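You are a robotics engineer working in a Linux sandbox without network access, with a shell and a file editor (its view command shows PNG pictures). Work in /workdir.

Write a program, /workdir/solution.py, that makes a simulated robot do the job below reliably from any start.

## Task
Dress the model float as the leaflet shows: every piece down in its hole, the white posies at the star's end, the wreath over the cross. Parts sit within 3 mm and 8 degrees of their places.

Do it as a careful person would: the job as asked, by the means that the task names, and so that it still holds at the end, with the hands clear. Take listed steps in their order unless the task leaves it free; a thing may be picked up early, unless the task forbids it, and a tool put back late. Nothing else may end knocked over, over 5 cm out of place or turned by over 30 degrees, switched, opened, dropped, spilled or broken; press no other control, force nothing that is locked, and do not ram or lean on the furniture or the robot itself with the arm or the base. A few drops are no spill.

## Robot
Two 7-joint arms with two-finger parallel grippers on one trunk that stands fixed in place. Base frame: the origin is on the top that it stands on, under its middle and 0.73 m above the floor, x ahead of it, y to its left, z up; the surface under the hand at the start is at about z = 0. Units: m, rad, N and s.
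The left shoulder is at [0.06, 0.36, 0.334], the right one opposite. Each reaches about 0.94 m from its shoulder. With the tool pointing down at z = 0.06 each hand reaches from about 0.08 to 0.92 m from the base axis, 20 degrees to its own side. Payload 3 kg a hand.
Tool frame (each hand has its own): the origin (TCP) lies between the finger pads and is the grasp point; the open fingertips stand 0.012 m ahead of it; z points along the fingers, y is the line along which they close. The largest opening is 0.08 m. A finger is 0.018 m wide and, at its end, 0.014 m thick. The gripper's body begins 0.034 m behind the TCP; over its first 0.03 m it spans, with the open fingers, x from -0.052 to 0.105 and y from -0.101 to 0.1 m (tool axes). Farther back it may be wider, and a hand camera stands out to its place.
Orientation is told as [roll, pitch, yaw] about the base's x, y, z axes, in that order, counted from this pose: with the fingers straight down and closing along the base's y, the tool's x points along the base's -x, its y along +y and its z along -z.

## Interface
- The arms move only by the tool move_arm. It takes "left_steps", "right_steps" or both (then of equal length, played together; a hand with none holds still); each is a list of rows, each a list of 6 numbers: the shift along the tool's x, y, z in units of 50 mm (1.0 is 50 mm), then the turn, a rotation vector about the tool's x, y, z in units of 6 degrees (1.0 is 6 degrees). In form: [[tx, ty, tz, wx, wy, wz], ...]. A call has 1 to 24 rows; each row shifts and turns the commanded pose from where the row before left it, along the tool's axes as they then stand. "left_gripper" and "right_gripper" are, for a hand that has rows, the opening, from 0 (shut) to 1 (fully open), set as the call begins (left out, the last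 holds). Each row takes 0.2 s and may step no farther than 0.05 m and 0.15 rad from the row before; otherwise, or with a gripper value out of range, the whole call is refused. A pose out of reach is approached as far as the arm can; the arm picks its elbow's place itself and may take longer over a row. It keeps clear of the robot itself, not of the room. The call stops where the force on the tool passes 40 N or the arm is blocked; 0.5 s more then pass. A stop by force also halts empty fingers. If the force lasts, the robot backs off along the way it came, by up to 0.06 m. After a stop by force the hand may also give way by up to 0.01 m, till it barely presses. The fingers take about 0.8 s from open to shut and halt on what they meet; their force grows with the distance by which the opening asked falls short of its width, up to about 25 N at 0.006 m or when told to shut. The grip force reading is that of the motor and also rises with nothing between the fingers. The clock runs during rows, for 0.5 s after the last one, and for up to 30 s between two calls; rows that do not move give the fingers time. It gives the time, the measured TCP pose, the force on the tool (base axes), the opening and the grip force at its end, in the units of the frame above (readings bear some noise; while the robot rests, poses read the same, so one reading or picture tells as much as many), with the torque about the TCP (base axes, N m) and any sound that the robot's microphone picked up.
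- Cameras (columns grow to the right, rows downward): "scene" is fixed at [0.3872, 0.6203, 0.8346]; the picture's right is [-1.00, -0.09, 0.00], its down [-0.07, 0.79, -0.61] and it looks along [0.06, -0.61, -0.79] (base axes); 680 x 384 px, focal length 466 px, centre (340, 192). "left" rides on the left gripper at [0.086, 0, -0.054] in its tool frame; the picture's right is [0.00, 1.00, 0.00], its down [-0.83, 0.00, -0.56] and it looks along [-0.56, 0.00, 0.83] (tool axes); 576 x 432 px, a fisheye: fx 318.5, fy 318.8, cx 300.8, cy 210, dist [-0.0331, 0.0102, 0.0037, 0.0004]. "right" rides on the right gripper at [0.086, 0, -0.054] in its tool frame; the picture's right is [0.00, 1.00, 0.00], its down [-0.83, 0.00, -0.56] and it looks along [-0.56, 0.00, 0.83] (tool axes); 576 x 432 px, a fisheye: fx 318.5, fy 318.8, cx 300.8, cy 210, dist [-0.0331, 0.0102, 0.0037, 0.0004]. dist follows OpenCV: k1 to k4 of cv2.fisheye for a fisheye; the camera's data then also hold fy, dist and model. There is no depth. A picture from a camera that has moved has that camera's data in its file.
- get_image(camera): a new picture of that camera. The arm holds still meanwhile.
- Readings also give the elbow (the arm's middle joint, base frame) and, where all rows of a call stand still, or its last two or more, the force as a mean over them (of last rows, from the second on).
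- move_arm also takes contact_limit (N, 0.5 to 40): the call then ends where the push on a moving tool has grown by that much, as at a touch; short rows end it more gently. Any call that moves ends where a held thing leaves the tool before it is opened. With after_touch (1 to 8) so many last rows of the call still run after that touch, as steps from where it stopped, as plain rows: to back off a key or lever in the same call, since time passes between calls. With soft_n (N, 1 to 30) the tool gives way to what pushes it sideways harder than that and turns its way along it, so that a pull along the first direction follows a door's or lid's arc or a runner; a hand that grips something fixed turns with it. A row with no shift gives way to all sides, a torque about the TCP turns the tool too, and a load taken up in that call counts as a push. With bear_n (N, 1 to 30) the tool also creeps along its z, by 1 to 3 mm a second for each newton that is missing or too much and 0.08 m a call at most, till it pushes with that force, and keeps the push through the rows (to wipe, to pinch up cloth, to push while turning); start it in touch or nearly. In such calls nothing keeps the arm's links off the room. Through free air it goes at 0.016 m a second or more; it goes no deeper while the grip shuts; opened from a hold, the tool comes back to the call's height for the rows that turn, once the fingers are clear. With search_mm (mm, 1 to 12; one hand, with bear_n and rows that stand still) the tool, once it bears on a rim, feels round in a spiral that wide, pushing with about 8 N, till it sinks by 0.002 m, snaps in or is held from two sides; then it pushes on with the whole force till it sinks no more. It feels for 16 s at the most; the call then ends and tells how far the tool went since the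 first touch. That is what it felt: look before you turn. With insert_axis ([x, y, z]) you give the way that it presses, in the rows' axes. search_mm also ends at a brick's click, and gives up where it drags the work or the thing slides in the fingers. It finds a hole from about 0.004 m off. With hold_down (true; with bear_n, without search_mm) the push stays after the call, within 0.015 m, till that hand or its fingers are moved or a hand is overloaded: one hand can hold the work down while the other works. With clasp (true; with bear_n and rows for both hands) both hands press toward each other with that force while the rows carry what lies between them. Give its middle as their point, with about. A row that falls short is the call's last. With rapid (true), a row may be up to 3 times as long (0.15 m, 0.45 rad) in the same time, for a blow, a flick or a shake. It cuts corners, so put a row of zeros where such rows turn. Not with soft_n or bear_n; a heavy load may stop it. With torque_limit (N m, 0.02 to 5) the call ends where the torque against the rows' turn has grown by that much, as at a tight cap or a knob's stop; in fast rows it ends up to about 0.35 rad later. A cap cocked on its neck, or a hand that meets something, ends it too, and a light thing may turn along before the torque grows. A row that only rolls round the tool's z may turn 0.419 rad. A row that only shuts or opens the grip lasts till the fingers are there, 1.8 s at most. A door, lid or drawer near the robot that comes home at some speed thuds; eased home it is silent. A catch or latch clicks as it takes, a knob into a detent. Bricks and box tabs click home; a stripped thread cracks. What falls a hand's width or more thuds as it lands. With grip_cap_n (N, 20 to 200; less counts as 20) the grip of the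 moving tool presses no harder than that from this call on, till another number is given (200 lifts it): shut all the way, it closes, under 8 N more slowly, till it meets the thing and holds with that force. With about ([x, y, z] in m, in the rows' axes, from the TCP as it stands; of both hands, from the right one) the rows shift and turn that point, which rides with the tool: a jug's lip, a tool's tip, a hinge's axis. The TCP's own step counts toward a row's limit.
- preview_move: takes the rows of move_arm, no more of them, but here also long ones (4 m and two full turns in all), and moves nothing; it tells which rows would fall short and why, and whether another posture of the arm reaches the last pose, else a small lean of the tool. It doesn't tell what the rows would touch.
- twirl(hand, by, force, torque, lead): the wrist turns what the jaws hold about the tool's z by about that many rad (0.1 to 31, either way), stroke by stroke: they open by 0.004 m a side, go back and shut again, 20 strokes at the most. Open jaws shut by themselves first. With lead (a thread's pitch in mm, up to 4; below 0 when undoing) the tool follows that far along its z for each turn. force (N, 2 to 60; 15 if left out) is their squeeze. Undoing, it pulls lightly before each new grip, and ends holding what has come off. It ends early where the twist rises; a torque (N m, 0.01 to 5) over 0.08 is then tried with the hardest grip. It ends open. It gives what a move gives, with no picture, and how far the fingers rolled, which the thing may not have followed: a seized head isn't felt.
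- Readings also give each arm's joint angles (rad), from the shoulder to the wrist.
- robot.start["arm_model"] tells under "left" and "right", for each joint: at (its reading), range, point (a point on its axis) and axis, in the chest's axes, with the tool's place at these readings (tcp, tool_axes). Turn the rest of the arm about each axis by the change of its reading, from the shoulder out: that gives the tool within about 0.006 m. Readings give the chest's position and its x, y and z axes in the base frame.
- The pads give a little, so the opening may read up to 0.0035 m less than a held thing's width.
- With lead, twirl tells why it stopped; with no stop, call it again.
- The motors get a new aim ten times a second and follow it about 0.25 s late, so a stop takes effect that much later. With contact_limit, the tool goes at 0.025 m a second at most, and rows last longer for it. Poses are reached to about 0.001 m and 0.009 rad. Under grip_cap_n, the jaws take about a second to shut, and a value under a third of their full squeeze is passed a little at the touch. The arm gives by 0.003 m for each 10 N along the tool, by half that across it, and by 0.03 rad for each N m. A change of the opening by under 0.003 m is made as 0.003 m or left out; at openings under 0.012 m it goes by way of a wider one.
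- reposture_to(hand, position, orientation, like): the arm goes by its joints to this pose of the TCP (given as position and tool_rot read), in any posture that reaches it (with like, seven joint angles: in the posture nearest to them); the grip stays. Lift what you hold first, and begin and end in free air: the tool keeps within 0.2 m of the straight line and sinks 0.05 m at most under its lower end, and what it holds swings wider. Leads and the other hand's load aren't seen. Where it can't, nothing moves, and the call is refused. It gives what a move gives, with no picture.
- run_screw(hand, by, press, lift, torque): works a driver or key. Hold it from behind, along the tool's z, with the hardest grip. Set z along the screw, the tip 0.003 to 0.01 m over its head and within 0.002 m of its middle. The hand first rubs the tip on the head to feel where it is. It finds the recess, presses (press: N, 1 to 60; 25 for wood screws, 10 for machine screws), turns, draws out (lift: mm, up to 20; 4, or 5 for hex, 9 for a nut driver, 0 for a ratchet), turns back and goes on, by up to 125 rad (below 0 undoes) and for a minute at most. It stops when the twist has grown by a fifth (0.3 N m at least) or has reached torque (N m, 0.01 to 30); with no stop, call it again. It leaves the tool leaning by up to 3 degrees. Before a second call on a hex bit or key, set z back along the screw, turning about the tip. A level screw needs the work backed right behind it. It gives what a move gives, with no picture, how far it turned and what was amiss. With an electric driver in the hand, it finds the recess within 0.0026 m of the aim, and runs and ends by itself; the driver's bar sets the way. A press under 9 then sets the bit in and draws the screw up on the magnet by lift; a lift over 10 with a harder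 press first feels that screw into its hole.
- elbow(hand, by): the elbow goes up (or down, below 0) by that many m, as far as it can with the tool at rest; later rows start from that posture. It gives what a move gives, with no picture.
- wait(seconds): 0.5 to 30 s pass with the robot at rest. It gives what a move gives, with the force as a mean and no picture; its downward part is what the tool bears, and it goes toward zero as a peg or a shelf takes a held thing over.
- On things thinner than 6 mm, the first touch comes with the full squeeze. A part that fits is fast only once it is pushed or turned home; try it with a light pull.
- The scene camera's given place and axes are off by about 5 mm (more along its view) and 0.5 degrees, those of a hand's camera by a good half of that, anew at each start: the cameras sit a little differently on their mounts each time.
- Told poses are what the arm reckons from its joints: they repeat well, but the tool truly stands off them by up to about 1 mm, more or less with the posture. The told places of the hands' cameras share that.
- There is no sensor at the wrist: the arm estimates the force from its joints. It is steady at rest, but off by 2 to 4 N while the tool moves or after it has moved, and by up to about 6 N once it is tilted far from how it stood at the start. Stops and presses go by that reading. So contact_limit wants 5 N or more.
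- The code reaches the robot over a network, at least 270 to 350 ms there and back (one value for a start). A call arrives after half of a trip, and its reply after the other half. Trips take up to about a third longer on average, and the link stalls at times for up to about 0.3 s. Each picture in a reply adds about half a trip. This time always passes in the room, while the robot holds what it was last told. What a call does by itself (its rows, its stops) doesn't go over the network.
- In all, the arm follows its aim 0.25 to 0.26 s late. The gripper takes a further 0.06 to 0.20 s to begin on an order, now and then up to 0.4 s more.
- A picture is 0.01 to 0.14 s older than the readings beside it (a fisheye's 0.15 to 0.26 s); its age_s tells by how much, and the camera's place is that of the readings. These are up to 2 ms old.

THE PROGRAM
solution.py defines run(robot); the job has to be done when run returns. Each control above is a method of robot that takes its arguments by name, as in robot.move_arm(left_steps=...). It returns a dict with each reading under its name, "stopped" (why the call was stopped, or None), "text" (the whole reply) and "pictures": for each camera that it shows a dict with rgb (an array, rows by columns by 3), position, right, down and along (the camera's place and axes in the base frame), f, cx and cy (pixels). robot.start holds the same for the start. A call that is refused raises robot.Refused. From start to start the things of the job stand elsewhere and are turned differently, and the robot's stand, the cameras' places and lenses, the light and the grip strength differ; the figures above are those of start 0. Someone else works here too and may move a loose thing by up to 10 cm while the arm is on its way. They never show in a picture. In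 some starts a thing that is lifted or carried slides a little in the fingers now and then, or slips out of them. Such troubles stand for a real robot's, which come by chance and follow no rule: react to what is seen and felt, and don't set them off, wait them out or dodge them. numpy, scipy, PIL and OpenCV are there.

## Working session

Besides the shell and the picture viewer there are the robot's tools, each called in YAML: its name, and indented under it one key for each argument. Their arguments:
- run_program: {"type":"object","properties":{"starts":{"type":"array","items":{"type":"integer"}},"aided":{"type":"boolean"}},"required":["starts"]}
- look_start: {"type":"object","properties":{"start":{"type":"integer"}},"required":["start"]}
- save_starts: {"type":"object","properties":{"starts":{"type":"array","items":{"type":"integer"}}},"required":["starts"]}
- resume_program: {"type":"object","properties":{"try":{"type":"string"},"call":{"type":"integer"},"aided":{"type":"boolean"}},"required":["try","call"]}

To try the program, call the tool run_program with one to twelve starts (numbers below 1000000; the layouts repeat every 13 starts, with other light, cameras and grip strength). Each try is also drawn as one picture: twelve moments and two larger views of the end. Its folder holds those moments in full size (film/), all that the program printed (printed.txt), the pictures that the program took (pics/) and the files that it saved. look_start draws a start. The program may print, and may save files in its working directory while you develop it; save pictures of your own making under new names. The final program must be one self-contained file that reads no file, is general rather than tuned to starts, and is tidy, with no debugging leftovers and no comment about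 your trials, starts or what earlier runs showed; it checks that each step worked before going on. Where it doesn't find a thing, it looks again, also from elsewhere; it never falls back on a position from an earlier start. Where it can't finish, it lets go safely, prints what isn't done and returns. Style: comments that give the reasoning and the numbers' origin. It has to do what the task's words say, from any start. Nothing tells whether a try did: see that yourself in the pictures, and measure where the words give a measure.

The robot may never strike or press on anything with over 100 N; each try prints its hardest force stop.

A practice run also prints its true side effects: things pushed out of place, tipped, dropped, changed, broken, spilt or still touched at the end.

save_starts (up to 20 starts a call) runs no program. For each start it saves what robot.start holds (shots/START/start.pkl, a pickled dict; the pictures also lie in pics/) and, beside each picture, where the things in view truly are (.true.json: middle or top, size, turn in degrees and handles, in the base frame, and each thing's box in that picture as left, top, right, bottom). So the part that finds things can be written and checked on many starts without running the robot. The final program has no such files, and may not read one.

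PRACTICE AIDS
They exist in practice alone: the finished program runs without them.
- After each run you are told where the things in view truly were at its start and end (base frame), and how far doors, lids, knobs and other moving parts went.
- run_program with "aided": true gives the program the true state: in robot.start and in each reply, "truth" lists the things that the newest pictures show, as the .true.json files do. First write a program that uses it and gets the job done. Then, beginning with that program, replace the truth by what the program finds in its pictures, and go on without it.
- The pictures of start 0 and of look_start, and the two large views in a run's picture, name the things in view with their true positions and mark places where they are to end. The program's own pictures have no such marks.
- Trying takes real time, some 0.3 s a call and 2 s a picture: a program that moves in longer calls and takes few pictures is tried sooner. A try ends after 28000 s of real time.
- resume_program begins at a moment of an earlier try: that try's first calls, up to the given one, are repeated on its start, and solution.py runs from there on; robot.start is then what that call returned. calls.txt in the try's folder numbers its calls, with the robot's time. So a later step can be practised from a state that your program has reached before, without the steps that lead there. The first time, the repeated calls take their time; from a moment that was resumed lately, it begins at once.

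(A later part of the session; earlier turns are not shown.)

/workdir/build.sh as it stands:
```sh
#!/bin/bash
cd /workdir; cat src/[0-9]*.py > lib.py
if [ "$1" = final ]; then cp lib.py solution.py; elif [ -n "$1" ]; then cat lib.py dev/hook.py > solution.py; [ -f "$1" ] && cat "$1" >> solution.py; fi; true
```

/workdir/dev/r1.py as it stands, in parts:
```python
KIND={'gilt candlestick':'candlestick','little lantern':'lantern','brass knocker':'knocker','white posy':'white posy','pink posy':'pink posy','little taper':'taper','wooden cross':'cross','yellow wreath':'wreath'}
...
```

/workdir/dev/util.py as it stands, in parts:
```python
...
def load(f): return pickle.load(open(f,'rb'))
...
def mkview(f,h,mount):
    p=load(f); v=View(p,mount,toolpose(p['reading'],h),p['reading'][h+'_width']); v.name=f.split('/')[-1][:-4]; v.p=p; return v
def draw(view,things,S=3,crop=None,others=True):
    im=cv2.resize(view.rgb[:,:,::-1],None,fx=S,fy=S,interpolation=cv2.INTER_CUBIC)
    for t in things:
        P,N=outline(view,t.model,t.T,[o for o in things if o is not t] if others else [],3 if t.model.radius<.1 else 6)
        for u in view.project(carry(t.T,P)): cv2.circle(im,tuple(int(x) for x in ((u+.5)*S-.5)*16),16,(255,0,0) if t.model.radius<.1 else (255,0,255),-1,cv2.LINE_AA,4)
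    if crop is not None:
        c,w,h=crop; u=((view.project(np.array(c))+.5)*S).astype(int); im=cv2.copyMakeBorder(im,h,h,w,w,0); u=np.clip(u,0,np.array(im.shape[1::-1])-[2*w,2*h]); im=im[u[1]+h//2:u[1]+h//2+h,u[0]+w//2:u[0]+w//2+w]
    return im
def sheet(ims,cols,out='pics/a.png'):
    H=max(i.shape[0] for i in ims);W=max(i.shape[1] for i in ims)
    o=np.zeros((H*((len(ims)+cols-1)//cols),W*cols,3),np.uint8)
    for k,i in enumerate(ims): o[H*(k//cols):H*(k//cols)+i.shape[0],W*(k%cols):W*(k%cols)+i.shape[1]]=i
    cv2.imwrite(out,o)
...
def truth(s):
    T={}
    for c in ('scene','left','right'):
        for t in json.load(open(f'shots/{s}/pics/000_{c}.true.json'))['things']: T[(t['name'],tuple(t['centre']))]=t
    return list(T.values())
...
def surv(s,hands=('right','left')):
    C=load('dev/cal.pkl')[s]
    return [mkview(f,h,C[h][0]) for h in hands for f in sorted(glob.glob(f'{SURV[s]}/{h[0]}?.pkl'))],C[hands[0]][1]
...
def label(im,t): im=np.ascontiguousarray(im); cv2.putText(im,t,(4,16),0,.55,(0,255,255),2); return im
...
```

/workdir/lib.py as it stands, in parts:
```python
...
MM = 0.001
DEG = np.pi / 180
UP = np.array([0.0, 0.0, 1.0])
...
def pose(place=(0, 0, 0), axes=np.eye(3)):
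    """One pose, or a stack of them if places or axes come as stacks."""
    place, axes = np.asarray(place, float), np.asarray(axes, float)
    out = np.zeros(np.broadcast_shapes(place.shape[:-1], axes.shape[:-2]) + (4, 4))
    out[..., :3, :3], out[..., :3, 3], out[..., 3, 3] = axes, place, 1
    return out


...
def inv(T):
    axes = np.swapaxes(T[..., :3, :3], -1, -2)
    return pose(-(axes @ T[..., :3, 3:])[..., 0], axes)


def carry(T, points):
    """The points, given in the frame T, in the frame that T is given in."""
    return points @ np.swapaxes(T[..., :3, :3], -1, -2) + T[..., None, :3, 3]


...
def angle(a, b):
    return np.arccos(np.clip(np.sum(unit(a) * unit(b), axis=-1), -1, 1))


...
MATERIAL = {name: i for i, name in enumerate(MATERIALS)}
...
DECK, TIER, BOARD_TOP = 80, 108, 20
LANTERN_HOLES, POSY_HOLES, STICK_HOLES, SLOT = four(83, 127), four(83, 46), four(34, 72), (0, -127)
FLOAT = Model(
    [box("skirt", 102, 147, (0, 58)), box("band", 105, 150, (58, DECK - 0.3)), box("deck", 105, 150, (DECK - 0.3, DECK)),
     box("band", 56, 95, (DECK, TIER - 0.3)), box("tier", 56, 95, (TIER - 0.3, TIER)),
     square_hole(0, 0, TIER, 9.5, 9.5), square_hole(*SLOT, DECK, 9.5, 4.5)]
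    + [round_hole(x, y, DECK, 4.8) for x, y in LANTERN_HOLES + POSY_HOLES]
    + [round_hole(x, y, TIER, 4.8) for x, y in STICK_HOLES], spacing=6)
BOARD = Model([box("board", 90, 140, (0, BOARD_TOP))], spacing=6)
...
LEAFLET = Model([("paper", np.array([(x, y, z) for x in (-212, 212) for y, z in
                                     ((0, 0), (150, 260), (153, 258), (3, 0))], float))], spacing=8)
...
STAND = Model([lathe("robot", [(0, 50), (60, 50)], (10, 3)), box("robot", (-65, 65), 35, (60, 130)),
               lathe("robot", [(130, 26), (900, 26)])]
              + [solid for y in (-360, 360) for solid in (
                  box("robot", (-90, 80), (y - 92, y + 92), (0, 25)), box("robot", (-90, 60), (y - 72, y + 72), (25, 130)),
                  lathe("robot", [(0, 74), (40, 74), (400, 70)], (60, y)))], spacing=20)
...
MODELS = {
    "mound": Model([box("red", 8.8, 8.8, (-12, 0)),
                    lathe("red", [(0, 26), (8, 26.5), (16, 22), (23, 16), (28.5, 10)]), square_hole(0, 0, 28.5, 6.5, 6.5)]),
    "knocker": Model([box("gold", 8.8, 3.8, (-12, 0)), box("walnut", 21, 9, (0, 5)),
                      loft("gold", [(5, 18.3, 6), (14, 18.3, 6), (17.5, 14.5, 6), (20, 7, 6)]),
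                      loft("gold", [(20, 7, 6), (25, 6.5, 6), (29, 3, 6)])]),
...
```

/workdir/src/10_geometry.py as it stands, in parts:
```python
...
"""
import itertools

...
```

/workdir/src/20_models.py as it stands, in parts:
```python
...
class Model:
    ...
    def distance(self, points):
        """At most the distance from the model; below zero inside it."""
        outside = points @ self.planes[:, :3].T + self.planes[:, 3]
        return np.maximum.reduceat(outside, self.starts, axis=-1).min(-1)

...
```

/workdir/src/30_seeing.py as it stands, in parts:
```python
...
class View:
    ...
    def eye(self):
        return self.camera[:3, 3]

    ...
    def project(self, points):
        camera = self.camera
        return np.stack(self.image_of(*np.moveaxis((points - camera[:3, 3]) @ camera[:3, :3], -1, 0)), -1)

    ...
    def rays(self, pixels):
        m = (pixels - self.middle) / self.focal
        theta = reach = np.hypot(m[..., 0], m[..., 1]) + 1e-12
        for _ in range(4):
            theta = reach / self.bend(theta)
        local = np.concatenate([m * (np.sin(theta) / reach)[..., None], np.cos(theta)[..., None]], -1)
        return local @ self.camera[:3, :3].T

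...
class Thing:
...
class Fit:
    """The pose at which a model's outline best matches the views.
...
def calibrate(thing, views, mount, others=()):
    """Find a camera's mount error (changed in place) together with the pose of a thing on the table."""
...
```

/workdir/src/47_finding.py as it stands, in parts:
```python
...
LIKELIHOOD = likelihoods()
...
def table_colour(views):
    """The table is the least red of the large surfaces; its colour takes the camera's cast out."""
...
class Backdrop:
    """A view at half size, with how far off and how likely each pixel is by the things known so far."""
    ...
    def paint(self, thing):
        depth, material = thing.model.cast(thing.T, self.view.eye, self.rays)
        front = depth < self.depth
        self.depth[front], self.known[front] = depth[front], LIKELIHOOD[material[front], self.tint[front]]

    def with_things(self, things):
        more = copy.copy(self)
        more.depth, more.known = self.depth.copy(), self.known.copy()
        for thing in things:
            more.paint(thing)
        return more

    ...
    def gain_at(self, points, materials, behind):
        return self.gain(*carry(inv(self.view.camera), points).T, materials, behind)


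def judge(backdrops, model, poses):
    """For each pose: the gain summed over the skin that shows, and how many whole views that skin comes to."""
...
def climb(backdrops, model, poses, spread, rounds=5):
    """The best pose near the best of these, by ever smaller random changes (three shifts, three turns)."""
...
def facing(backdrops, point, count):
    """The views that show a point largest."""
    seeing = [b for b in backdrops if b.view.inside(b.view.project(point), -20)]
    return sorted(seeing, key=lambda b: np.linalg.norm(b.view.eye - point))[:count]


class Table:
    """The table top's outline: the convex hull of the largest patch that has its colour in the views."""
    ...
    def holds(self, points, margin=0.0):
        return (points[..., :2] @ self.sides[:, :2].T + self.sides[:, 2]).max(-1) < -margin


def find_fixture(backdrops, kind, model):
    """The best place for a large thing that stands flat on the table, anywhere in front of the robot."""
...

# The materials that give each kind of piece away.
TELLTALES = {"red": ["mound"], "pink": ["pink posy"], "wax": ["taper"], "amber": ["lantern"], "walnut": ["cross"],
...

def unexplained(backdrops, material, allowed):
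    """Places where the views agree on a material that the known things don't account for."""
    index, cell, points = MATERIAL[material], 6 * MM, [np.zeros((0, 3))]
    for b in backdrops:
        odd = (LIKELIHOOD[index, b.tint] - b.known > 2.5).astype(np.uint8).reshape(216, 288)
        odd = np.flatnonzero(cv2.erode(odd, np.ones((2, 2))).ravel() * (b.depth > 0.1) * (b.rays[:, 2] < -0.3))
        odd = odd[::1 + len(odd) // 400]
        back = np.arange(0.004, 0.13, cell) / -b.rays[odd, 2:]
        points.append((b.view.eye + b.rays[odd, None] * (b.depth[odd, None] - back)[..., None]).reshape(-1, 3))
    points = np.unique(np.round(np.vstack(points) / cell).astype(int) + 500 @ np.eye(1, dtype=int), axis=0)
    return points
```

View /workdir/start0/pics/000_scene.png

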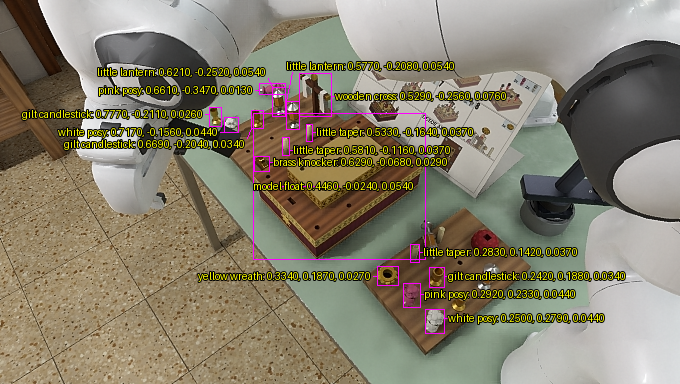

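```bash
cd /workdir && cat dev/base.py dev/kin0.py dev/c2.py && ls runs runs/007_start0 && python3 -c "
from dev.util import *
" ; sed -i 's/^import itertools$/import copy\nimport itertools/' src/10_geometry.py && ./build.sh && python3 -c "
from dev.util import *
V,F=surv(0)
sheet([label(cv2.resize(v.rgb[:,:,::-1],None,fx=.75,fy=.75),v.name) for v in V],4)
for t in truth(0): print(t)
"
```

```text
import numpy as np, time, pickle, json
from scipy.spatial.transform import Rotation as Rot
R0=np.diag([-1.,1,-1])
def rpy2R(r): return Rot.from_euler('xyz',r).as_matrix()@R0
def R2rpy(R): return Rot.from_matrix(R@R0).as_euler('xyz')
def Rz(a): return Rot.from_euler('z',a).as_matrix()
CAM_P=np.array([0.086,0,-0.054]); CAM_R=np.array([[0,1,0],[-.8265,0,-.5628],[-.5628,0,.8265]]).T
class B:
    def __init__(s,robot): s.r=robot; s.last=robot.start; s.n=0
    def pose(s,h): return np.array(s.last[h+'_position']),rpy2R(s.last[h+'_tool_rot'])
    def rows(s,h,p,R,step=0.04,turn=0.13,frm=None):
        p0,Ra=frm or s.pose(h); rv=Rot.from_matrix(Ra.T@R).as_rotvec()
        n=int(max(1,np.ceil(np.linalg.norm(p-p0)/step),np.ceil(np.linalg.norm(rv)/turn)))
        out=[];Rc=Ra
        for i in range(n):
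            out.append([*(Rc.T@(p-p0)/n/0.05),*(np.degrees(rv/n)/6)]); Rc=Rc@Rot.from_rotvec(rv/n).as_matrix()
        return [[float(x) for x in r] for r in out]
    def go(s,h,p,R,grip=None,step=0.04,**kw):
        rows=s.rows(h,np.array(p,float),R,step)
        for i in range(0,len(rows),24):
            a={h+'_steps':rows[i:i+24],**kw}
            if grip is not None: a[h+'_gripper']=grip
            t=time.time(); s.last=s.r.move_arm(**a)
            pp,RR=s.pose(h)
            print(h,'t',s.last['t'],'real %.1f'%(time.time()-t),'err',((pp-p)*1000).round(1),np.degrees(Rot.from_matrix(RR@R.T).as_rotvec()).round(2),s.last['stopped'],list(s.last.get('pictures',{})),s.last[h+'_joint angles'],s.last[h+'_force'],s.last[h+'_width'])
            if s.last['stopped']: break
        return s.last
    def pic(s,c,name):
        t=time.time(); r=s.r.get_image(camera=c); print('pic real %.1f'%(time.time()-t))
        p=r['pictures'][c]; pickle.dump({**p,'reading':{k:v for k,v in s.last.items() if k!='pictures'},'truth':r.get('truth')},open(name+'.pkl','wb')); return r
def look(target,along,dist,up=(0,0,1)):
    a=np.array(along,float);a/=np.linalg.norm(a); d=np.array(up,float); d=d-a*(d@a); d/=np.linalg.norm(d)
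    Rc=np.array([np.cross(d,a),d,a]).T
    R=Rot.from_matrix(Rc@CAM_R.T).as_matrix(); return np.array(target)-a*dist-R@CAM_P,R
class Kin:
    def __init__(s,start,h):
        m=start['arm_model'][h]; C=np.array(start['chest axes']).T; c=np.array(start['chest position'])
        s.at=np.array(m['at']); s.rng=np.array(m['range']); s.pt=np.array(m['point'])@C.T+c; a=np.array(m['axis'])@C.T; s.ax=a/np.linalg.norm(a,axis=1)[:,None]
        s.p=C@m['tcp']+c; s.R=Rot.from_matrix(C@np.array(m['tool_axes']).T).as_matrix()
        s.K=np.array([np.cross(np.eye(3),x) for x in s.ax]); s.rest=np.array([0,0,0,2.1,0,1.1,-0.785])
    def fk(s,q):
        d=q-s.at; R=np.broadcast_to(np.eye(3),(len(q),3,3)); t=np.zeros((len(q),3)); P=[];A=[]
        for i in range(7):
            P.append(R@s.pt[i]+t); A.append(R@s.ax[i])
            E=np.eye(3)+np.sin(d[:,i])[:,None,None]*s.K[i]+(1-np.cos(d[:,i]))[:,None,None]*(s.K[i]@s.K[i])
            R=R@E; t=P[-1]-R@s.pt[i]
        return R@s.p+t,R@s.R,np.stack(P,1),np.stack(A,1)
    def ik(s,p,R,n=60):
        q=np.tile(s.rest,(6,1)); q[:,6]=[-2.8,-.8,1.2]*2; q[3:,2]=0.6
        w=np.array([.3,.3,.6,.2,.6,.3,.05])
        for it in range(n):
            a,B,P,A=s.fk(q); e=np.c_[p-a,Rot.from_matrix(R@B.transpose(0,2,1)).as_rotvec()*.3]
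            J=np.concatenate([np.cross(A,a[:,None]-P),A*.3],2).transpose(0,2,1)
            z=(s.rest-q)*w*(0.3 if it<n-10 else 0)
            dq=z+(J.transpose(0,2,1)@np.linalg.solve(J@J.transpose(0,2,1)+1e-3*np.eye(6),(e-(J@z[...,None])[...,0])[...,None]))[...,0]
            q=np.clip(q+dq/np.maximum(1,np.abs(dq).max(1)/.4)[:,None],s.rng[:,0]+.1,s.rng[:,1]-.1)
        c=np.linalg.norm(e,axis=1)*1e3+(((q-s.rest)**2)*w).sum(1); i=c.argmin(); return q[i],np.linalg.norm(e[i])
def viewpose(tgt,yaw,pitch,dist):
    al=np.array([np.sin(pitch)*np.cos(yaw),np.sin(pitch)*np.sin(yaw),-np.cos(pitch)])
    up=np.array([np.cos(yaw),np.sin(yaw),0.])*np.cos(pitch)+np.array([0,0,np.sin(pitch)])
    return look(tgt,al,dist,up)
from dev.util import *
D=load('dev/colours.pkl')
W={}
for s,h,n,m,w,c in D: W.setdefault((s,h),[]).append(w)
W={k:np.median(v,0) for k,v in W.items()}
def feat(c,w):
    l=np.log(c*(150/w)+8); return np.stack([l[:,0]-l[:,1],l[:,2]-l[:,1],l.mean(1)-np.log(158)],1)
X={m:np.vstack([feat(c,W[s,h]) for s,h,n,mm,w,c in D if mm==m]) for m in set(d[3] for d in D)}
ims=[]
if __name__=='__main__':
  for m,x in sorted(X.items()):
    print('%-7s'%MATERIALS[m],len(x),np.median(x,0),(np.percentile(x,84,0)-np.percentile(x,16,0))/2)
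    x=x[np.random.permutation(len(x))[:4000]]
    im=np.full((300,470,3),40,np.uint8)
    col=np.clip(np.exp(np.stack([x[:,1],0*x[:,0],x[:,0]],1)-(x[:,0]+x[:,1])[:,None]/3+x[:,2:])*158,0,255)
    for (a,b,l),c in zip(x,col):
        cv2.circle(im,(int(40+a*150),int(80-b*130)),0,c.tolist()); cv2.circle(im,(int(400+l*60),int(80-b*130)),0,c.tolist())
    cv2.line(im,(40,0),(40,300),(90,90,90));cv2.line(im,(0,80),(470,80),(90,90,90)); ims.append(label(im,MATERIALS[m]))
  sheet(ims,4)
runs:
002_start1
003_start9
004_start9
006_start9
007_start0
007_start1
007_start2
007_start3
008_start10
008_start11
008_start12
008_start22
008_start4
008_start5
008_start6
008_start7
008_start8
009_start3
009_start9

runs/007_start0:
calls.txt
film
film.png
l0.pkl
l1.pkl
l2.pkl
l3.pkl
l4.pkl
l5.pkl
l6.pkl
pics
printed.txt
r0.pkl
r1.pkl
r2.pkl
r3.pkl
r4.pkl
r5.pkl
r6.pkl
r7.pkl
sc.pkl
solution.py
{'name': 'model float', 'centre': [0.446, -0.024, 0.054], 'size': [0.21, 0.3, 0.108], 'yaw': 136.0, 'tilt': 0, 'foot_top_z': [0.0, 0.108], 'box': [303, -146, 590, 147]}
{'name': 'white posy', 'centre': [0.717, -0.156, 0.044], 'size': [0.03, 0.03, 0.072], 'yaw': 135.0, 'tilt': 0, 'foot_top_z': [0.008, 0.08], 'box': [329, 161, 351, 192]}
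{'name': 'pink posy', 'centre': [0.661, -0.347, 0.013], 'size': [0.03, 0.03, 0.072], 'yaw': 97.0, 'tilt': 85, 'foot_top_z': [-0.009, 0.034], 'box': [189, 107, 218, 155]}
{'name': 'brass knocker', 'centre': [0.629, -0.068, 0.029], 'size': [0.042, 0.018, 0.041], 'yaw': 135.0, 'tilt': 0, 'foot_top_z': [0.008, 0.049], 'box': [388, 97, 420, 128]}
{'name': 'gilt candlestick', 'centre': [0.669, -0.204, 0.034], 'size': [0.024, 0.024, 0.052], 'yaw': 135.0, 'tilt': 0, 'foot_top_z': [0.008, 0.06], 'box': [295, 128, 313, 154]}
{'name': 'gilt candlestick', 'centre': [0.777, -0.211, 0.026], 'size': [0.024, 0.024, 0.052], 'yaw': 21.0, 'tilt': 0, 'foot_top_z': [0.0, 0.052], 'box': [291, 193, 306, 220]}
{'name': 'little taper', 'centre': [0.581, -0.116, 0.037], 'size': [0.012, 0.012, 0.061], 'yaw': 135.0, 'tilt': 0, 'foot_top_z': [0.006, 0.067], 'box': [367, 71, 384, 87]}
{'name': 'little lantern', 'centre': [0.621, -0.252, 0.054], 'size': [0.026, 0.026, 0.091], 'yaw': 135.0, 'tilt': 0, 'foot_top_z': [0.008, 0.099], 'box': [250, 94, 276, 129]}
{'name': 'little lantern', 'centre': [0.577, -0.208, 0.054], 'size': [0.026, 0.026, 0.091], 'yaw': 135.0, 'tilt': 0, 'foot_top_z': [0.008, 0.099], 'box': [287, 62, 314, 91]}
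{'name': 'little taper', 'centre': [0.533, -0.164, 0.037], 'size': [0.012, 0.012, 0.061], 'yaw': 135.0, 'tilt': 0, 'foot_top_z': [0.006, 0.067], 'box': [331, 33, 345, 45]}
{'name': 'wooden cross', 'centre': [0.529, -0.256, 0.076], 'size': [0.108, 0.014, 0.14], 'yaw': 135.0, 'tilt': 0, 'foot_top_z': [0.006, 0.146], 'box': [211, -3, 295, 82]}
{'name': 'yellow wreath', 'centre': [0.334, 0.187, 0.027], 'size': [0.04, 0.04, 0.014], 'yaw': 132.0, 'tilt': 0, 'foot_top_z': [0.02, 0.034], 'box': [544, -65, 587, -19]}
{'name': 'pink posy', 'centre': [0.292, 0.233, 0.044], 'size': [0.03, 0.03, 0.072], 'yaw': 132.0, 'tilt': 0, 'foot_top_z': [0.008, 0.08], 'box': [570, -69, 596, -41]}
{'name': 'white posy', 'centre': [0.25, 0.279, 0.044], 'size': [0.03, 0.03, 0.072], 'yaw': 132.0, 'tilt': 0, 'foot_top_z': [0.008, 0.08]}
{'name': 'little taper', 'centre': [0.283, 0.142, 0.037], 'size': [0.012, 0.012, 0.061], 'yaw': 132.0, 'tilt': 0, 'foot_top_z': [0.006, 0.067], 'box': [530, -96, 569, -63]}
{'name': 'gilt candlestick', 'centre': [0.242, 0.188, 0.034], 'size': [0.024, 0.024, 0.052], 'yaw': 132.0, 'tilt': 0, 'foot_top_z': [0.008, 0.06]}
```

View /workdir/pics/a.png

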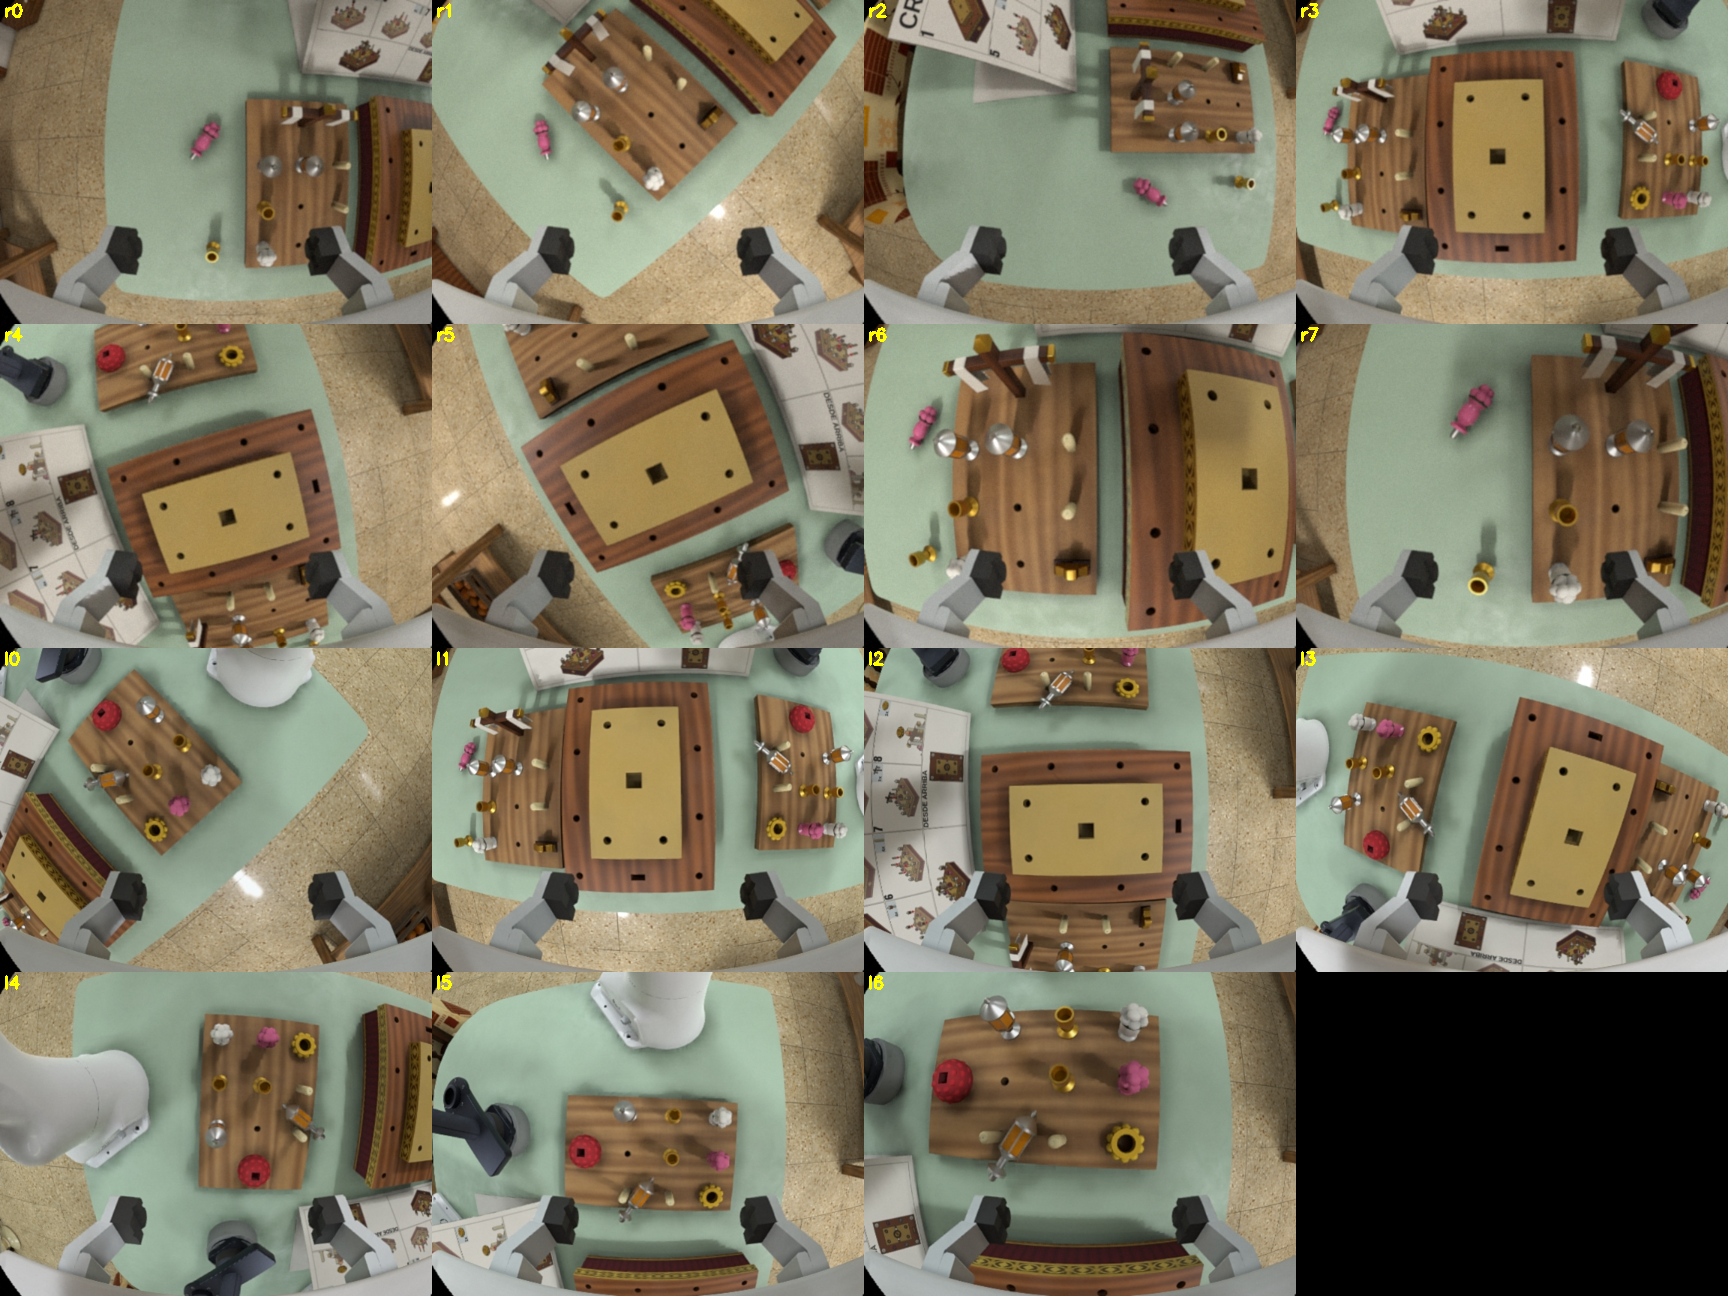

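```bash
cd /workdir && python3 - <<'E'
s=open('src/47_finding.py').read()
i=s.index('def unexplained')
s=s[:i]+'''def unexplained(backdrops, material, allowed):
    """Places where the views agree on a material that the known things don't account for."""
    index, cell, points = MATERIAL[material], 6 * MM, [np.zeros((0, 3))]
    for b in backdrops:
        odd = (LIKELIHOOD[index, b.tint] - b.known > 2.5).astype(np.uint8).reshape(216, 288)
        odd = np.flatnonzero(cv2.erode(odd, np.ones((2, 2))).ravel() * (b.depth > 0.1) * (b.rays[:, 2] < -0.3))
        odd = odd[::1 + len(odd) // 400]
        back = np.arange(0.004, 0.13, cell) / -b.rays[odd, 2:]
        points.append((b.view.eye + b.rays[odd, None] * (b.depth[odd, None] - back)[..., None]).reshape(-1, 3))
    cells = np.round(np.vstack(points) / cell)
    points = cells[np.unique(cells @ (1e8, 1e4, 1), return_index=True)[1]] * cell
    points = points[allowed(points)]
    gain, views = np.sum([b.gain_at(points, index, 0) for b in backdrops], axis=0)
    merit, seeds = gain / (views + 1), []
    while merit.max(initial=0) > 1.1 and len(seeds) < 8:
        seeds.append(points[merit.argmax()])
        merit[np.linalg.norm(points - seeds[-1], axis=1) < 0.025] = 0
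    return seeds


def pose_around(backdrops, model, material, seed):
    """The best pose that has this material at the seed: of any turn, with more tries for level and upright ones."""
    random, n = np.random.default_rng(0), 360
    tilt = np.r_[np.arccos(random.uniform(-1, 1, n // 2)), np.full(n // 3, np.pi / 2), np.zeros(n // 6)]
    yaw, spin = random.uniform(-np.pi, np.pi, (2, n))
    axes = Rotation.from_euler("ZXZ", np.stack([yaw, tilt, spin], 1)).as_matrix()
    skin = model.skin[model.skin_materials == MATERIAL[material]]
    anchors = (skin[random.integers(len(skin), size=n)] + skin[random.integers(len(skin), size=n)]) / 2
    return climb(backdrops, model, pose(seed, axes) @ pose(-anchors), [5 * MM] * 3 + [0.25] * 3)
'''
open('src/47_finding.py','w').write(s)
E
./build.sh; cat > dev/f1.py <<'E'
from dev.util import *
import sys
for s in map(int,sys.argv[1:]):
    t0=time.process_time()
    M={h:np.eye(4) for h in('left','right')}
    VV={h:[mkview(f,h,M[h]) for f in sorted(glob.glob(f'{SURV[s]}/{h[0]}[0-5].pkl'))] for h in M}
    for h in M:
        w=table_colour(VV[h])
        for v in VV[h]: v.white=w
    V=VV['right']+VV['left']; stand=Thing('stand',STAND,np.eye(4))
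    table=Table([Backdrop(v) for v in V]); t1=time.process_time()
    B=[Backdrop(v,table,[stand]) for v in V]; t2=time.process_time()
    F=find_fixture(B[::2],'float',FLOAT); t3=time.process_time()
    C=load('dev/cal.pkl')[s]['right'][1]
    print(s,'float',(F.T[:2,3]-C[:2,3])*1e3,yaw(F.T).round(1),yaw(C).round(1),judge(B,FLOAT,F.T[None])[1:],'t',np.diff([t0,t1,t2,t3]))
    B=[b.with_things([F]) for b in B]
    for k in('board','board','leaflet'):
        m=BOARD if k=='board' else LEAFLET
        T=find_fixture(B,k,m)
        if T is None: print('  none',k); continue
        print('  ',k,T.T[:2,3]*1e3,yaw(T.T).round(1),judge(B,m,T.T[None])[1:]); B=[b.with_things([T]) for b in B]
    print('  t',time.process_time()-t3)
E
python3 -m dev.f1 0 1 2 3 4 5 6 7 8 22 10 11 12
```

```text
0 float [ 1.32 -2.25] -44.3 135.7 (array([2.5]), array([9.14])) t [1.27 3.88 0.41]
   board [ 602.72 -179.23] -44.4 (array([2.45]), array([7.57]))
   board [214.55 168.95] -47.2 (array([2.21]), array([8.12]))
   leaflet [ 292.12 -176.01] 140.8 (array([2.8]), array([3.16]))
  t 3.2698199950000006
1 float [-3.44 -1.28] 134.5 134.2 (array([2.54]), array([8.97])) t [1.59 3.67 0.43]
   board [ 601.77 -182.64] -44.9 (array([2.5]), array([8.02]))
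   board [241.17 179.72] -43.4 (array([2.22]), array([8.16]))
   leaflet [ 299.82 -195.79] 137.6 (array([2.76]), array([2.99]))
  t 3.1672762779999992
2 float [-1.71  0.95] 150.5 149.8 (array([2.57]), array([8.84])) t [1.52 3.37 0.47]
   board [ 601.39 -185.49] -45.5 (array([2.6]), array([7.86]))
   board [225.7  168.28] -45.9 (array([2.3]), array([8.16]))
   leaflet [ 251.77 -168.24] 135.2 (array([2.73]), array([2.92]))
  t 3.1228131400000017
3 float [-5.18 -2.44] 119.7 -60.4 (array([2.55]), array([9.08])) t [1.41 3.26 0.46]
   board [ 600.15 -188.29] -45.0 (array([2.52]), array([8.05]))
   board [240.68 173.52] -42.8 (array([2.21]), array([8.16]))
   leaflet [ 294.97 -183.29] 141.9 (array([2.75]), array([3.12]))
  t 3.1105580639999957
4 float [ 0.14 -2.3 ] 141.4 139.6 (array([2.47]), array([9.02])) t [1.66 3.61 0.44]
   board [ 601.59 -184.07] 135.2 (array([2.66]), array([7.98]))
   board [241.25 140.25] -44.2 (array([2.36]), array([8.35]))
   leaflet [ 284.25 -178.9 ] 132.0 (array([2.7]), array([3.12]))
  t 3.3948483550000006
5 float [-3.08  0.64] 130.5 130.1 (array([2.49]), array([8.98])) t [1.46 3.52 0.46]
   board [ 595.7  -181.05] -41.6 (array([2.44]), array([8.01]))
   board [236.72 166.04] 137.9 (array([2.17]), array([8.05]))
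   leaflet [ 242.5  -177.24] 134.3 (array([2.69]), array([2.74]))
  t 3.1378580969999987
6 float [-4.21 -6.12] 140.0 138.0 (array([2.47]), array([8.91])) t [1.61 3.55 0.42]
   board [240.06 177.32] -41.3 (array([2.45]), array([8.16]))
   board [ 602.53 -183.71] -44.8 (array([2.44]), array([7.96]))
   leaflet [ 307.88 -173.4 ] 143.8 (array([2.71]), array([3.3]))
  t 3.2643593759999945
7 float [-5.87 -3.83] 131.9 131.7 (array([2.5]), array([9.16])) t [1.59 3.74 0.5 ]
   board [ 592.75 -200.27] 139.1 (array([2.39]), array([8.22]))
   board [236.46 175.1 ] -41.7 (array([2.23]), array([7.66]))
   leaflet [ 314.77 -185.45] 143.9 (array([2.74]), array([3.3]))
  t 3.9671452380000005
8 float [-0.83 -2.07] 131.0 -50.5 (array([2.6]), array([8.97])) t [1.52 3.54 0.43]
   board [ 601.27 -183.6 ] -45.3 (array([2.57]), array([7.96]))
   board [236.44 171.32] 137.4 (array([2.43]), array([8.11]))
   leaflet [ 278.51 -126.43] 137.5 (array([2.79]), array([3.56]))
  t 3.3421225419999985
22 float [-2.35 -0.69] 152.9 -28.3 (array([2.58]), array([9.15])) t [1.68 3.57 0.46]
   board [ 600.52 -184.73] -42.5 (array([2.4]), array([7.8]))
   board [240.89 174.87] -42.9 (array([2.3]), array([8.1]))
   leaflet [ 278.44 -178.95] 140.4 (array([2.71]), array([3.07]))
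  t 3.488514491999993
10 float [-3.93 -3.65] 144.9 143.3 (array([2.49]), array([9.13])) t [1.47 4.05 0.48]
   board [ 595.96 -183.47] -45.8 (array([2.54]), array([8.04]))
   board [240.04 177.84] -43.4 (array([2.24]), array([8.16]))
   leaflet [ 289.95 -198.67] 139.3 (array([2.74]), array([2.93]))
  t 3.7110096330000033
11 float [ 1.12 -0.06] -55.0 124.2 (array([2.55]), array([9.16])) t [1.52 3.69 0.54]
   board [ 594.53 -176.5 ] -40.9 (array([2.42]), array([7.9]))
   board [228.16 148.53] -47.4 (array([2.36]), array([8.34]))
   leaflet [ 251.65 -142.3 ] 138.4 (array([2.8]), array([3.26]))
  t 3.652540413000011
12 float [-3.74 -2.69] 140.5 -40.8 (array([2.43]), array([8.99])) t [1.6  4.04 0.54]
   board [ 600.36 -183.7 ] -45.0 (array([2.45]), array([7.88]))
   board [240.56 172.01] 135.3 (array([2.34]), array([8.09]))
   leaflet [ 269.56 -155.93] 146.8 (array([2.74]), array([3.33]))
  t 3.9069067909999973
```

```bash
cd /workdir && cat > src/48_scene.py <<'E'

# ---------------------------------------------------------------- what lies where

class Place:
    """Where a piece is to end, in the float's frame. `turns` is how many turns about its axis fit, 0 for any."""

    def __init__(self, kind, xy, z, turns=0, on=None):
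        self.kind, self.T, self.turns, self.on = kind, pose(np.array([*xy, z]) * MM), turns, on


def leaflet_order():
    mound = Place("mound", (0, 0), TIER, turns=4)
    sticks = [Place("candlestick", xy, TIER) for xy in STICK_HOLES]
    cross = Place("cross", (0, 0), TIER + 28.5, turns=2, on=mound)
    return [mound, Place("knocker", SLOT, DECK, turns=2), *sticks,
            *(Place("white posy" if y < 0 else "pink posy", (x, y), DECK) for x, y in POSY_HOLES),
            *(Place("lantern", xy, DECK) for xy in LANTERN_HOLES),
            *(Place("taper", xy, TIER + 41, on=stick) for xy, stick in zip(STICK_HOLES, sticks)),
            cross, Place("wreath", (0, 0), TIER + 28.5 + 92, on=cross)]


PLACES = leaflet_order()
FLAT = np.array([4 * MM, 4 * MM, 1e-6, 1e-6, 1e-6, 3 * DEG])  # the slack of a thing that stands on a known level
FREE = np.array([4 * MM] * 3 + [10 * DEG] * 3)


def overlap(a, b):
    """How deep one thing reaches into the other."""
    return -b.model.distance(carry(inv(b.T) @ a.T, a.model.skin)).min()


class Scene:
    """Everything on the table, as last seen."""

    def __init__(self):
        self.table, self.float, self.boards, self.leaflet = None, None, [], None
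        self.stand = Thing("stand", STAND, np.eye(4))
        self.loose, self.seated = [], {}

    @property
    def fixtures(self):
        return [thing for thing in (self.stand, self.float, self.leaflet, *self.boards) if thing]

    @property
    def things(self):
        return [*self.fixtures, *self.seated.values(), *self.loose]

    def around(self, thing):
        """The other things that could hide a part of this one."""
        return [other for other in self.things if other is not thing
                and np.linalg.norm(other.centre - thing.centre) < other.model.radius + thing.model.radius + 0.12]

    def missing(self, kind):
        return sum(place.kind == kind for place in PLACES) - sum(thing.kind == kind for thing in self.things)

    def could_hold_piece(self, points):
        free = self.table.holds(points, -0.02)
        for thing in self.fixtures:
            free &= thing.model.distance(carry(inv(thing.T), points)) > (0 if thing.kind in ("float", "board") else 0.012)
        return free

    def find_pieces(self, backdrops, near=None):
        """Add the missing pieces that the views show, the clearest first, each explaining its pixels away."""
        def allowed(points):
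            return self.could_hold_piece(points) & (near is None or np.linalg.norm((points - near)[:, :2], axis=1) < 0.2)

        for least in (1.5, 1.2, 0.9):
            tries = []
            for material, kinds in TELLTALES.items():
                kinds = [kind for kind in kinds if self.missing(kind) > 0]
                for seed in unexplained(backdrops, material, allowed) if kinds else []:
                    seeing = facing(backdrops, seed, 6)
                    tries += [(Thing(kind, MODELS[kind], pose_around(seeing, MODELS[kind], material, seed)), seeing)
                              for kind in kinds]
            while tries:
                scores = np.array([judge(seeing, piece.model, piece.T[None]) for piece, seeing in tries])[..., 0]
                best = np.argmax(scores[:, 0] / [len(seeing) for _, seeing in tries])
                (piece, seeing), (_, mean, views) = tries.pop(best), scores[best]
                if (mean > least and views > 1.2 and self.missing(piece.kind) > 0
                        and all(overlap(piece, other) < 5 * MM for other in self.around(piece) if other in self.loose)):
                    piece.score = mean, views
                    self.loose.append(piece)
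                    for backdrop in backdrops:
                        backdrop.paint(piece)
E
./build.sh; cat > dev/f2.py <<'E'
from dev.util import *
import sys
def prep(s):
    M={h:np.eye(4) for h in('left','right')}
    VV={h:[mkview(f,h,M[h]) for f in sorted(glob.glob(f'{SURV[s]}/{h[0]}[0-5].pkl'))] for h in M}
    for h in M:
        w=table_colour(VV[h])
        for v in VV[h]: v.white=w
    V=VV['right']+VV['left']; S=Scene()
    S.table=Table([Backdrop(v) for v in V])
    S.float=find_fixture([Backdrop(v,S.table,[S.stand]) for v in V[::2]],'float',FLOAT)
    for h in M: calibrate(S.float,VV[h],M[h])
    B=[Backdrop(v,S.table,S.fixtures) for v in V]
    for k in('board','board','leaflet'):
        m=BOARD if k=='board' else LEAFLET
        T=find_fixture(B,k,m)
        if k=='board': T.T=Fit(m,T.T,V,FLAT*2,others=S.fixtures,spreads=(6,4,2,1)).T; S.boards.append(T)
        else: S.leaflet=T
        for b in B: b.paint(T)
    return S,V,B
if __name__=='__main__':
  for s in map(int,sys.argv[1:]):
    x=prep(s); pickle.dump(x,open(f'/tmp/prep{s}.pkl','wb')); print(s,[(b.T[:2,3]*1e3,yaw(b.T).round(1)) for b in x[0].boards])
E
cat > dev/f3.py <<'E'
from dev.util import *
import sys
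def report(s,S,verbose=True):
    TR=[t for t in truth(s) if t['name'] in KIND]; used=set(); out=[]
    for p in S.loose:
        d=[np.linalg.norm(p.centre-t['centre']) for t in TR]; k=int(np.argmin(d)); t=TR[k]
        tilt=np.degrees(angle(p.T[:3,2],UP))
        if d[k]<.02: used.add(k); e=(p.centre-t['centre'])*1e3; bad=KIND[t['name']]!=p.kind or np.abs(e).max()>3 or abs(tilt-t['tilt'])>8; x=f"{'**' if bad else ''} {KIND[t['name']]} {e.round(1)} tilt{t['tilt']}"
        else: x='(no truth)'; bad=tilt>8
        if verbose or bad: print('  %-12s'%p.kind,(p.centre*1e3).round(),'tilt %.0f'%tilt,np.round(p.score,1),x)
    print(s,'missing',{k:S.missing(k) for k in MODELS if S.missing(k)},'unmatched truth',[(t['name'],t['centre']) for k,t in enumerate(TR) if k not in used],'lowest',np.sort([p.score[0] for p in S.loose])[:3])
if __name__=='__main__':
  for s in map(int,sys.argv[2:]):
    S,V,B=load(f'/tmp/prep{s}.pkl'); t0=time.process_time(); S.find_pieces(B); print('t %.1f'%(time.process_time()-t0),end=' '); report(s,S,sys.argv[1]=='v'); pickle.dump((S,V),open(f'/tmp/found{s}.pkl','wb'))
E
export OMP_NUM_THREADS=1 OPENBLAS_NUM_THREADS=1; (python3 -m dev.f2 0 1 2 3 4 5 6 & python3 -m dev.f2 7 8 22 10 11 12; wait); python3 -m dev.f3 v 0 6
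```

```text
7 [(array([ 596.03, -198.1 ]), np.float64(138.2)), (array([238.31, 176.96]), np.float64(-45.0))]
8 [(array([ 599.76, -184.07]), np.float64(-45.1)), (array([239.16, 176.47]), np.float64(135.0))]
22 [(array([ 601.65, -187.05]), np.float64(-45.3)), (array([241.67, 175.99]), np.float64(135.1))]
10 [(array([ 600.02, -183.58]), np.float64(-45.0)), (array([239.63, 176.33]), np.float64(-45.0))]
11 [(array([ 598.56, -179.49]), np.float64(-43.6)), (array([228.79, 149.09]), np.float64(-45.5))]
12 [(array([ 602.08, -189.35]), np.float64(-47.5)), (array([240.81, 176.96]), np.float64(-45.0))]
0 [(array([ 602.26, -182.35]), np.float64(-45.0)), (array([216.07, 166.32]), np.float64(-47.7))]
1 [(array([ 601.  , -182.54]), np.float64(-45.0)), (array([239.52, 178.16]), np.float64(135.0))]
2 [(array([ 601.32, -184.75]), np.float64(-44.9)), (array([229.46, 165.23]), np.float64(-46.7))]
3 [(array([ 599.97, -184.99]), np.float64(-45.1)), (array([239.73, 174.86]), np.float64(-44.9))]
4 [(array([ 599.8, -184. ]), np.float64(-45.1)), (array([238.57, 142.98]), np.float64(-43.6))]
5 [(array([ 600.15, -185.98]), np.float64(-45.1)), (array([238.52, 168.72]), np.float64(-43.5))]
6 [(array([237.74, 178.82]), np.float64(-42.6)), (array([ 600.7 , -182.77]), np.float64(-45.0))]Traceback (most recent call last):
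  File "<frozen runpy>", line 203, in _run_module_as_main
  File "<frozen runpy>", line 88, in _run_code
  File "/workdir/dev/f3.py", line 14, in <module>
    S,V,B=load(f'/tmp/prep{s}.pkl'); t0=time.process_time(); S.find_pieces(B); print('t %.1f'%(time.process_time()-t0),end=' '); report(s,S,sys.argv[1]=='v'); pickle.dump((S,V),open(f'/tmp/found{s}.pkl','wb'))
                                                             ~~~~~~~~~~~~~^^^
  File "/workdir/lib.py", line 830, in find_pieces
    tries += [(Thing(kind, MODELS[kind], pose_around(seeing, MODELS[kind], material, seed)), seeing)
                                         ~~~~~~~~~~~^^^^^^^^^^^^^^^^^^^^^^^^^^^^^^^^^^^^^^
  File "/workdir/lib.py", line 756, in pose_around
    anchors = (skin[random.integers(len(skin), size=n)] + skin[random.integers(len(skin), size=n)]) / 2
                    ~~~~~~~~~~~~~~~^^^^^^^^^^^^^^^^^^^
  File "numpy/random/_generator.pyx", line 677, in numpy.random._generator.Generator.integers
  File "numpy/random/_bounded_integers.pyx", line 1334, in numpy.random._bounded_integers._rand_int64
ValueError: high <= 0
```

```bash
cd /workdir && python3 - <<'E'
s=open('src/47_finding.py').read()
i=s.index('# The materials that give'); j=s.index('def unexplained')
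s=s[:i]+'''# The materials that give pieces away.
TELLTALES = {"red": ["mound"], "pink": ["pink posy"], "wax": ["taper"], "silver": ["lantern"], "amber": ["lantern"],
             "white": ["white posy", "cross"], "gold": ["candlestick", "knocker"], "yellow": ["wreath"]}


'''+s[j:]
open('src/47_finding.py','w').write(s)
E
./build.sh; export OMP_NUM_THREADS=1 OPENBLAS_NUM_THREADS=1; python3 -m dev.f3 v 0 6
```

```text
t 8.2   mound        [138.  95.  25.] tilt 9 [2.5 5.9] (no truth)
  cross        [ 184. -123.   18.] tilt 95 [2.5 1.7] (no truth)
  wreath       [334. 189.  28.] tilt 4 [2.6 6. ]  wreath [0.  2.3 0.6] tilt0
  pink posy    [ 663. -348.   11.] tilt 77 [2.3 6. ] ** pink posy [ 2.2 -1.1 -1.9] tilt85
  lantern      [253. 103.  32.] tilt 95 [1.8 6. ] (no truth)
  lantern      [ 578. -207.   54.] tilt 2 [2.1 5.6]  lantern [0.9 1.4 0.5] tilt0
  pink posy    [292. 234.  45.] tilt 3 [2.7 5.3]  pink posy [0.1 0.8 1.2] tilt0
  candlestick  [242. 188.  29.] tilt 7 [2.3 5.8] ** candlestick [ 0.2  0.  -4.6] tilt0
  taper        [649.  84.  12.] tilt 96 [1.6 5.8] (no truth)
  taper        [506. 235.   5.] tilt 91 [1.5 6. ] (no truth)
  lantern      [ 264. -158.  -23.] tilt 49 [2.2 2. ] (no truth)
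  taper        [282. 142.  39.] tilt 1 [2.6 5.5]  taper [-0.6  0.3  2.2] tilt0
  taper        [ 535. -163.   36.] tilt 4 [2.6 5.4]  taper [ 1.8  0.7 -0.6] tilt0
  lantern      [ 304. -189.  -27.] tilt 24 [1.8 2.2] (no truth)
  white posy   [ 718. -154.   46.] tilt 8 [2.7 5.6] ** white posy [0.8 2.  1.6] tilt0
  white posy   [250. 280.  40.] tilt 12 [2.6 5.7] ** white posy [ 0.4  1.1 -3.9] tilt0
  candlestick  [199. 235.  33.] tilt 3 [2.5 6. ] (no truth)
  candlestick  [ 671. -201.   35.] tilt 3 [2.5 5. ] ** candlestick [2.3 3.4 0.8] tilt0
  knocker      [631. -67.  26.] tilt 3 [1.8 5.2] ** knocker [ 1.6  0.9 -3.3] tilt0
  candlestick  [243. 189.  11.] tilt 160 [1.8 1.9] (no truth)
0 missing {} unmatched truth [('gilt candlestick', [0.777, -0.211, 0.026]), ('little taper', [0.581, -0.116, 0.037]), ('little lantern', [0.621, -0.252, 0.054]), ('wooden cross', [0.529, -0.256, 0.076])] lowest [1.53 1.64 1.76]
t 8.3   mound        [169. 105.  26.] tilt 64 [2.6 5.9] (no truth)
  wreath       [352. 213.  27.] tilt 13 [2.5 6. ] ** wreath [-0.9  0.7 -0.1] tilt0
  cross        [ 226. -148.    6.] tilt 91 [2.8 1.3] (no truth)
  lantern      [252.  21.  44.] tilt 32 [2.4 5.7] (no truth)
  white posy   [297.  74.  26.] tilt 51 [2.7 4.6] ** white posy [-3.3  1.9 -1.4] tilt47
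  pink posy    [ 703. -238.   14.] tilt 110 [2.4 5. ] ** pink posy [-0.8  1.8  0.9] tilt85
  pink posy    [363. 316.  11.] tilt 86 [2.3 5.3]  pink posy [-1.2  0.1 -1.6] tilt85
  white posy   [224. -88.  19.] tilt 61 [1.7 6. ] (no truth)
  knocker      [574. -26.   7.] tilt 61 [2.1 5.3] ** knocker [-1.1 -1.2 -1.9] tilt97
  candlestick  [ 625. -159.   31.] tilt 1 [2.5 5.6]  candlestick [-0.5  1.4 -2.9] tilt0
  candlestick  [260. 203.  32.] tilt 5 [2.5 5.6]  candlestick [-0.8 -1.5 -2.3] tilt0
  taper        [ 579. -114.   49.] tilt 5 [2.4 6. ] ** taper [-1.6  2.3 12.1] tilt0
  taper        [ 534. -164.   38.] tilt 7 [2.6 5.5]  taper [ 0.6 -0.2  1.1] tilt0
  lantern      [ 267. -168.  -14.] tilt 65 [1.8 2.7] (no truth)
  taper        [260. 112.  36.] tilt 3 [2.6 5.3] (no truth)
  taper        [306. 163.  42.] tilt 2 [2.4 5.6] ** taper [-1.4  0.7  5. ] tilt0
  lantern      [ 576. -206.   54.] tilt 2 [2.2 5.8]  lantern [-0.6  1.8  0.4] tilt0
  lantern      [215. 154.  53.] tilt 4 [2.3 5.5] (no truth)
  candlestick  [ 647. -328.   26.] tilt 6 [2.3 6. ]  candlestick [-0.1  1.1  0.5] tilt0
  candlestick  [214. 247.  33.] tilt 2 [2.5 6. ] (no truth)
6 missing {} unmatched truth [('white posy', [0.717, -0.156, 0.044]), ('little lantern', [0.621, -0.252, 0.054]), ('wooden cross', [0.529, -0.256, 0.076])] lowest [1.69 1.78 2.1 ]
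```

```bash
cd /workdir && cat > dev/f4.py <<'E'
from dev.util import *
import sys
S,V,B=load(f'/tmp/prep{sys.argv[1]}.pkl')
ims=[]
for n in sys.argv[2:]:
    v=[v for v in V if v.name==n][0]; im=draw(v,S.fixtures,S=1.5)
    P=np.moveaxis(np.mgrid[-0.3:1.1:0.002,-0.9:0.9:0.002,0:1],0,-1).reshape(-1,3); P=P[S.table.holds(P)&~S.table.holds(P,.002)]
    for u in v.project(P): cv2.circle(im,tuple((u*1.5).astype(int).tolist()),1,(0,0,255),-1)
    ims.append(label(im,n))
sheet(ims,2)
E
python3 -m dev.f4 0 r2 r1 l5 l2
```

```text
(no output)
```

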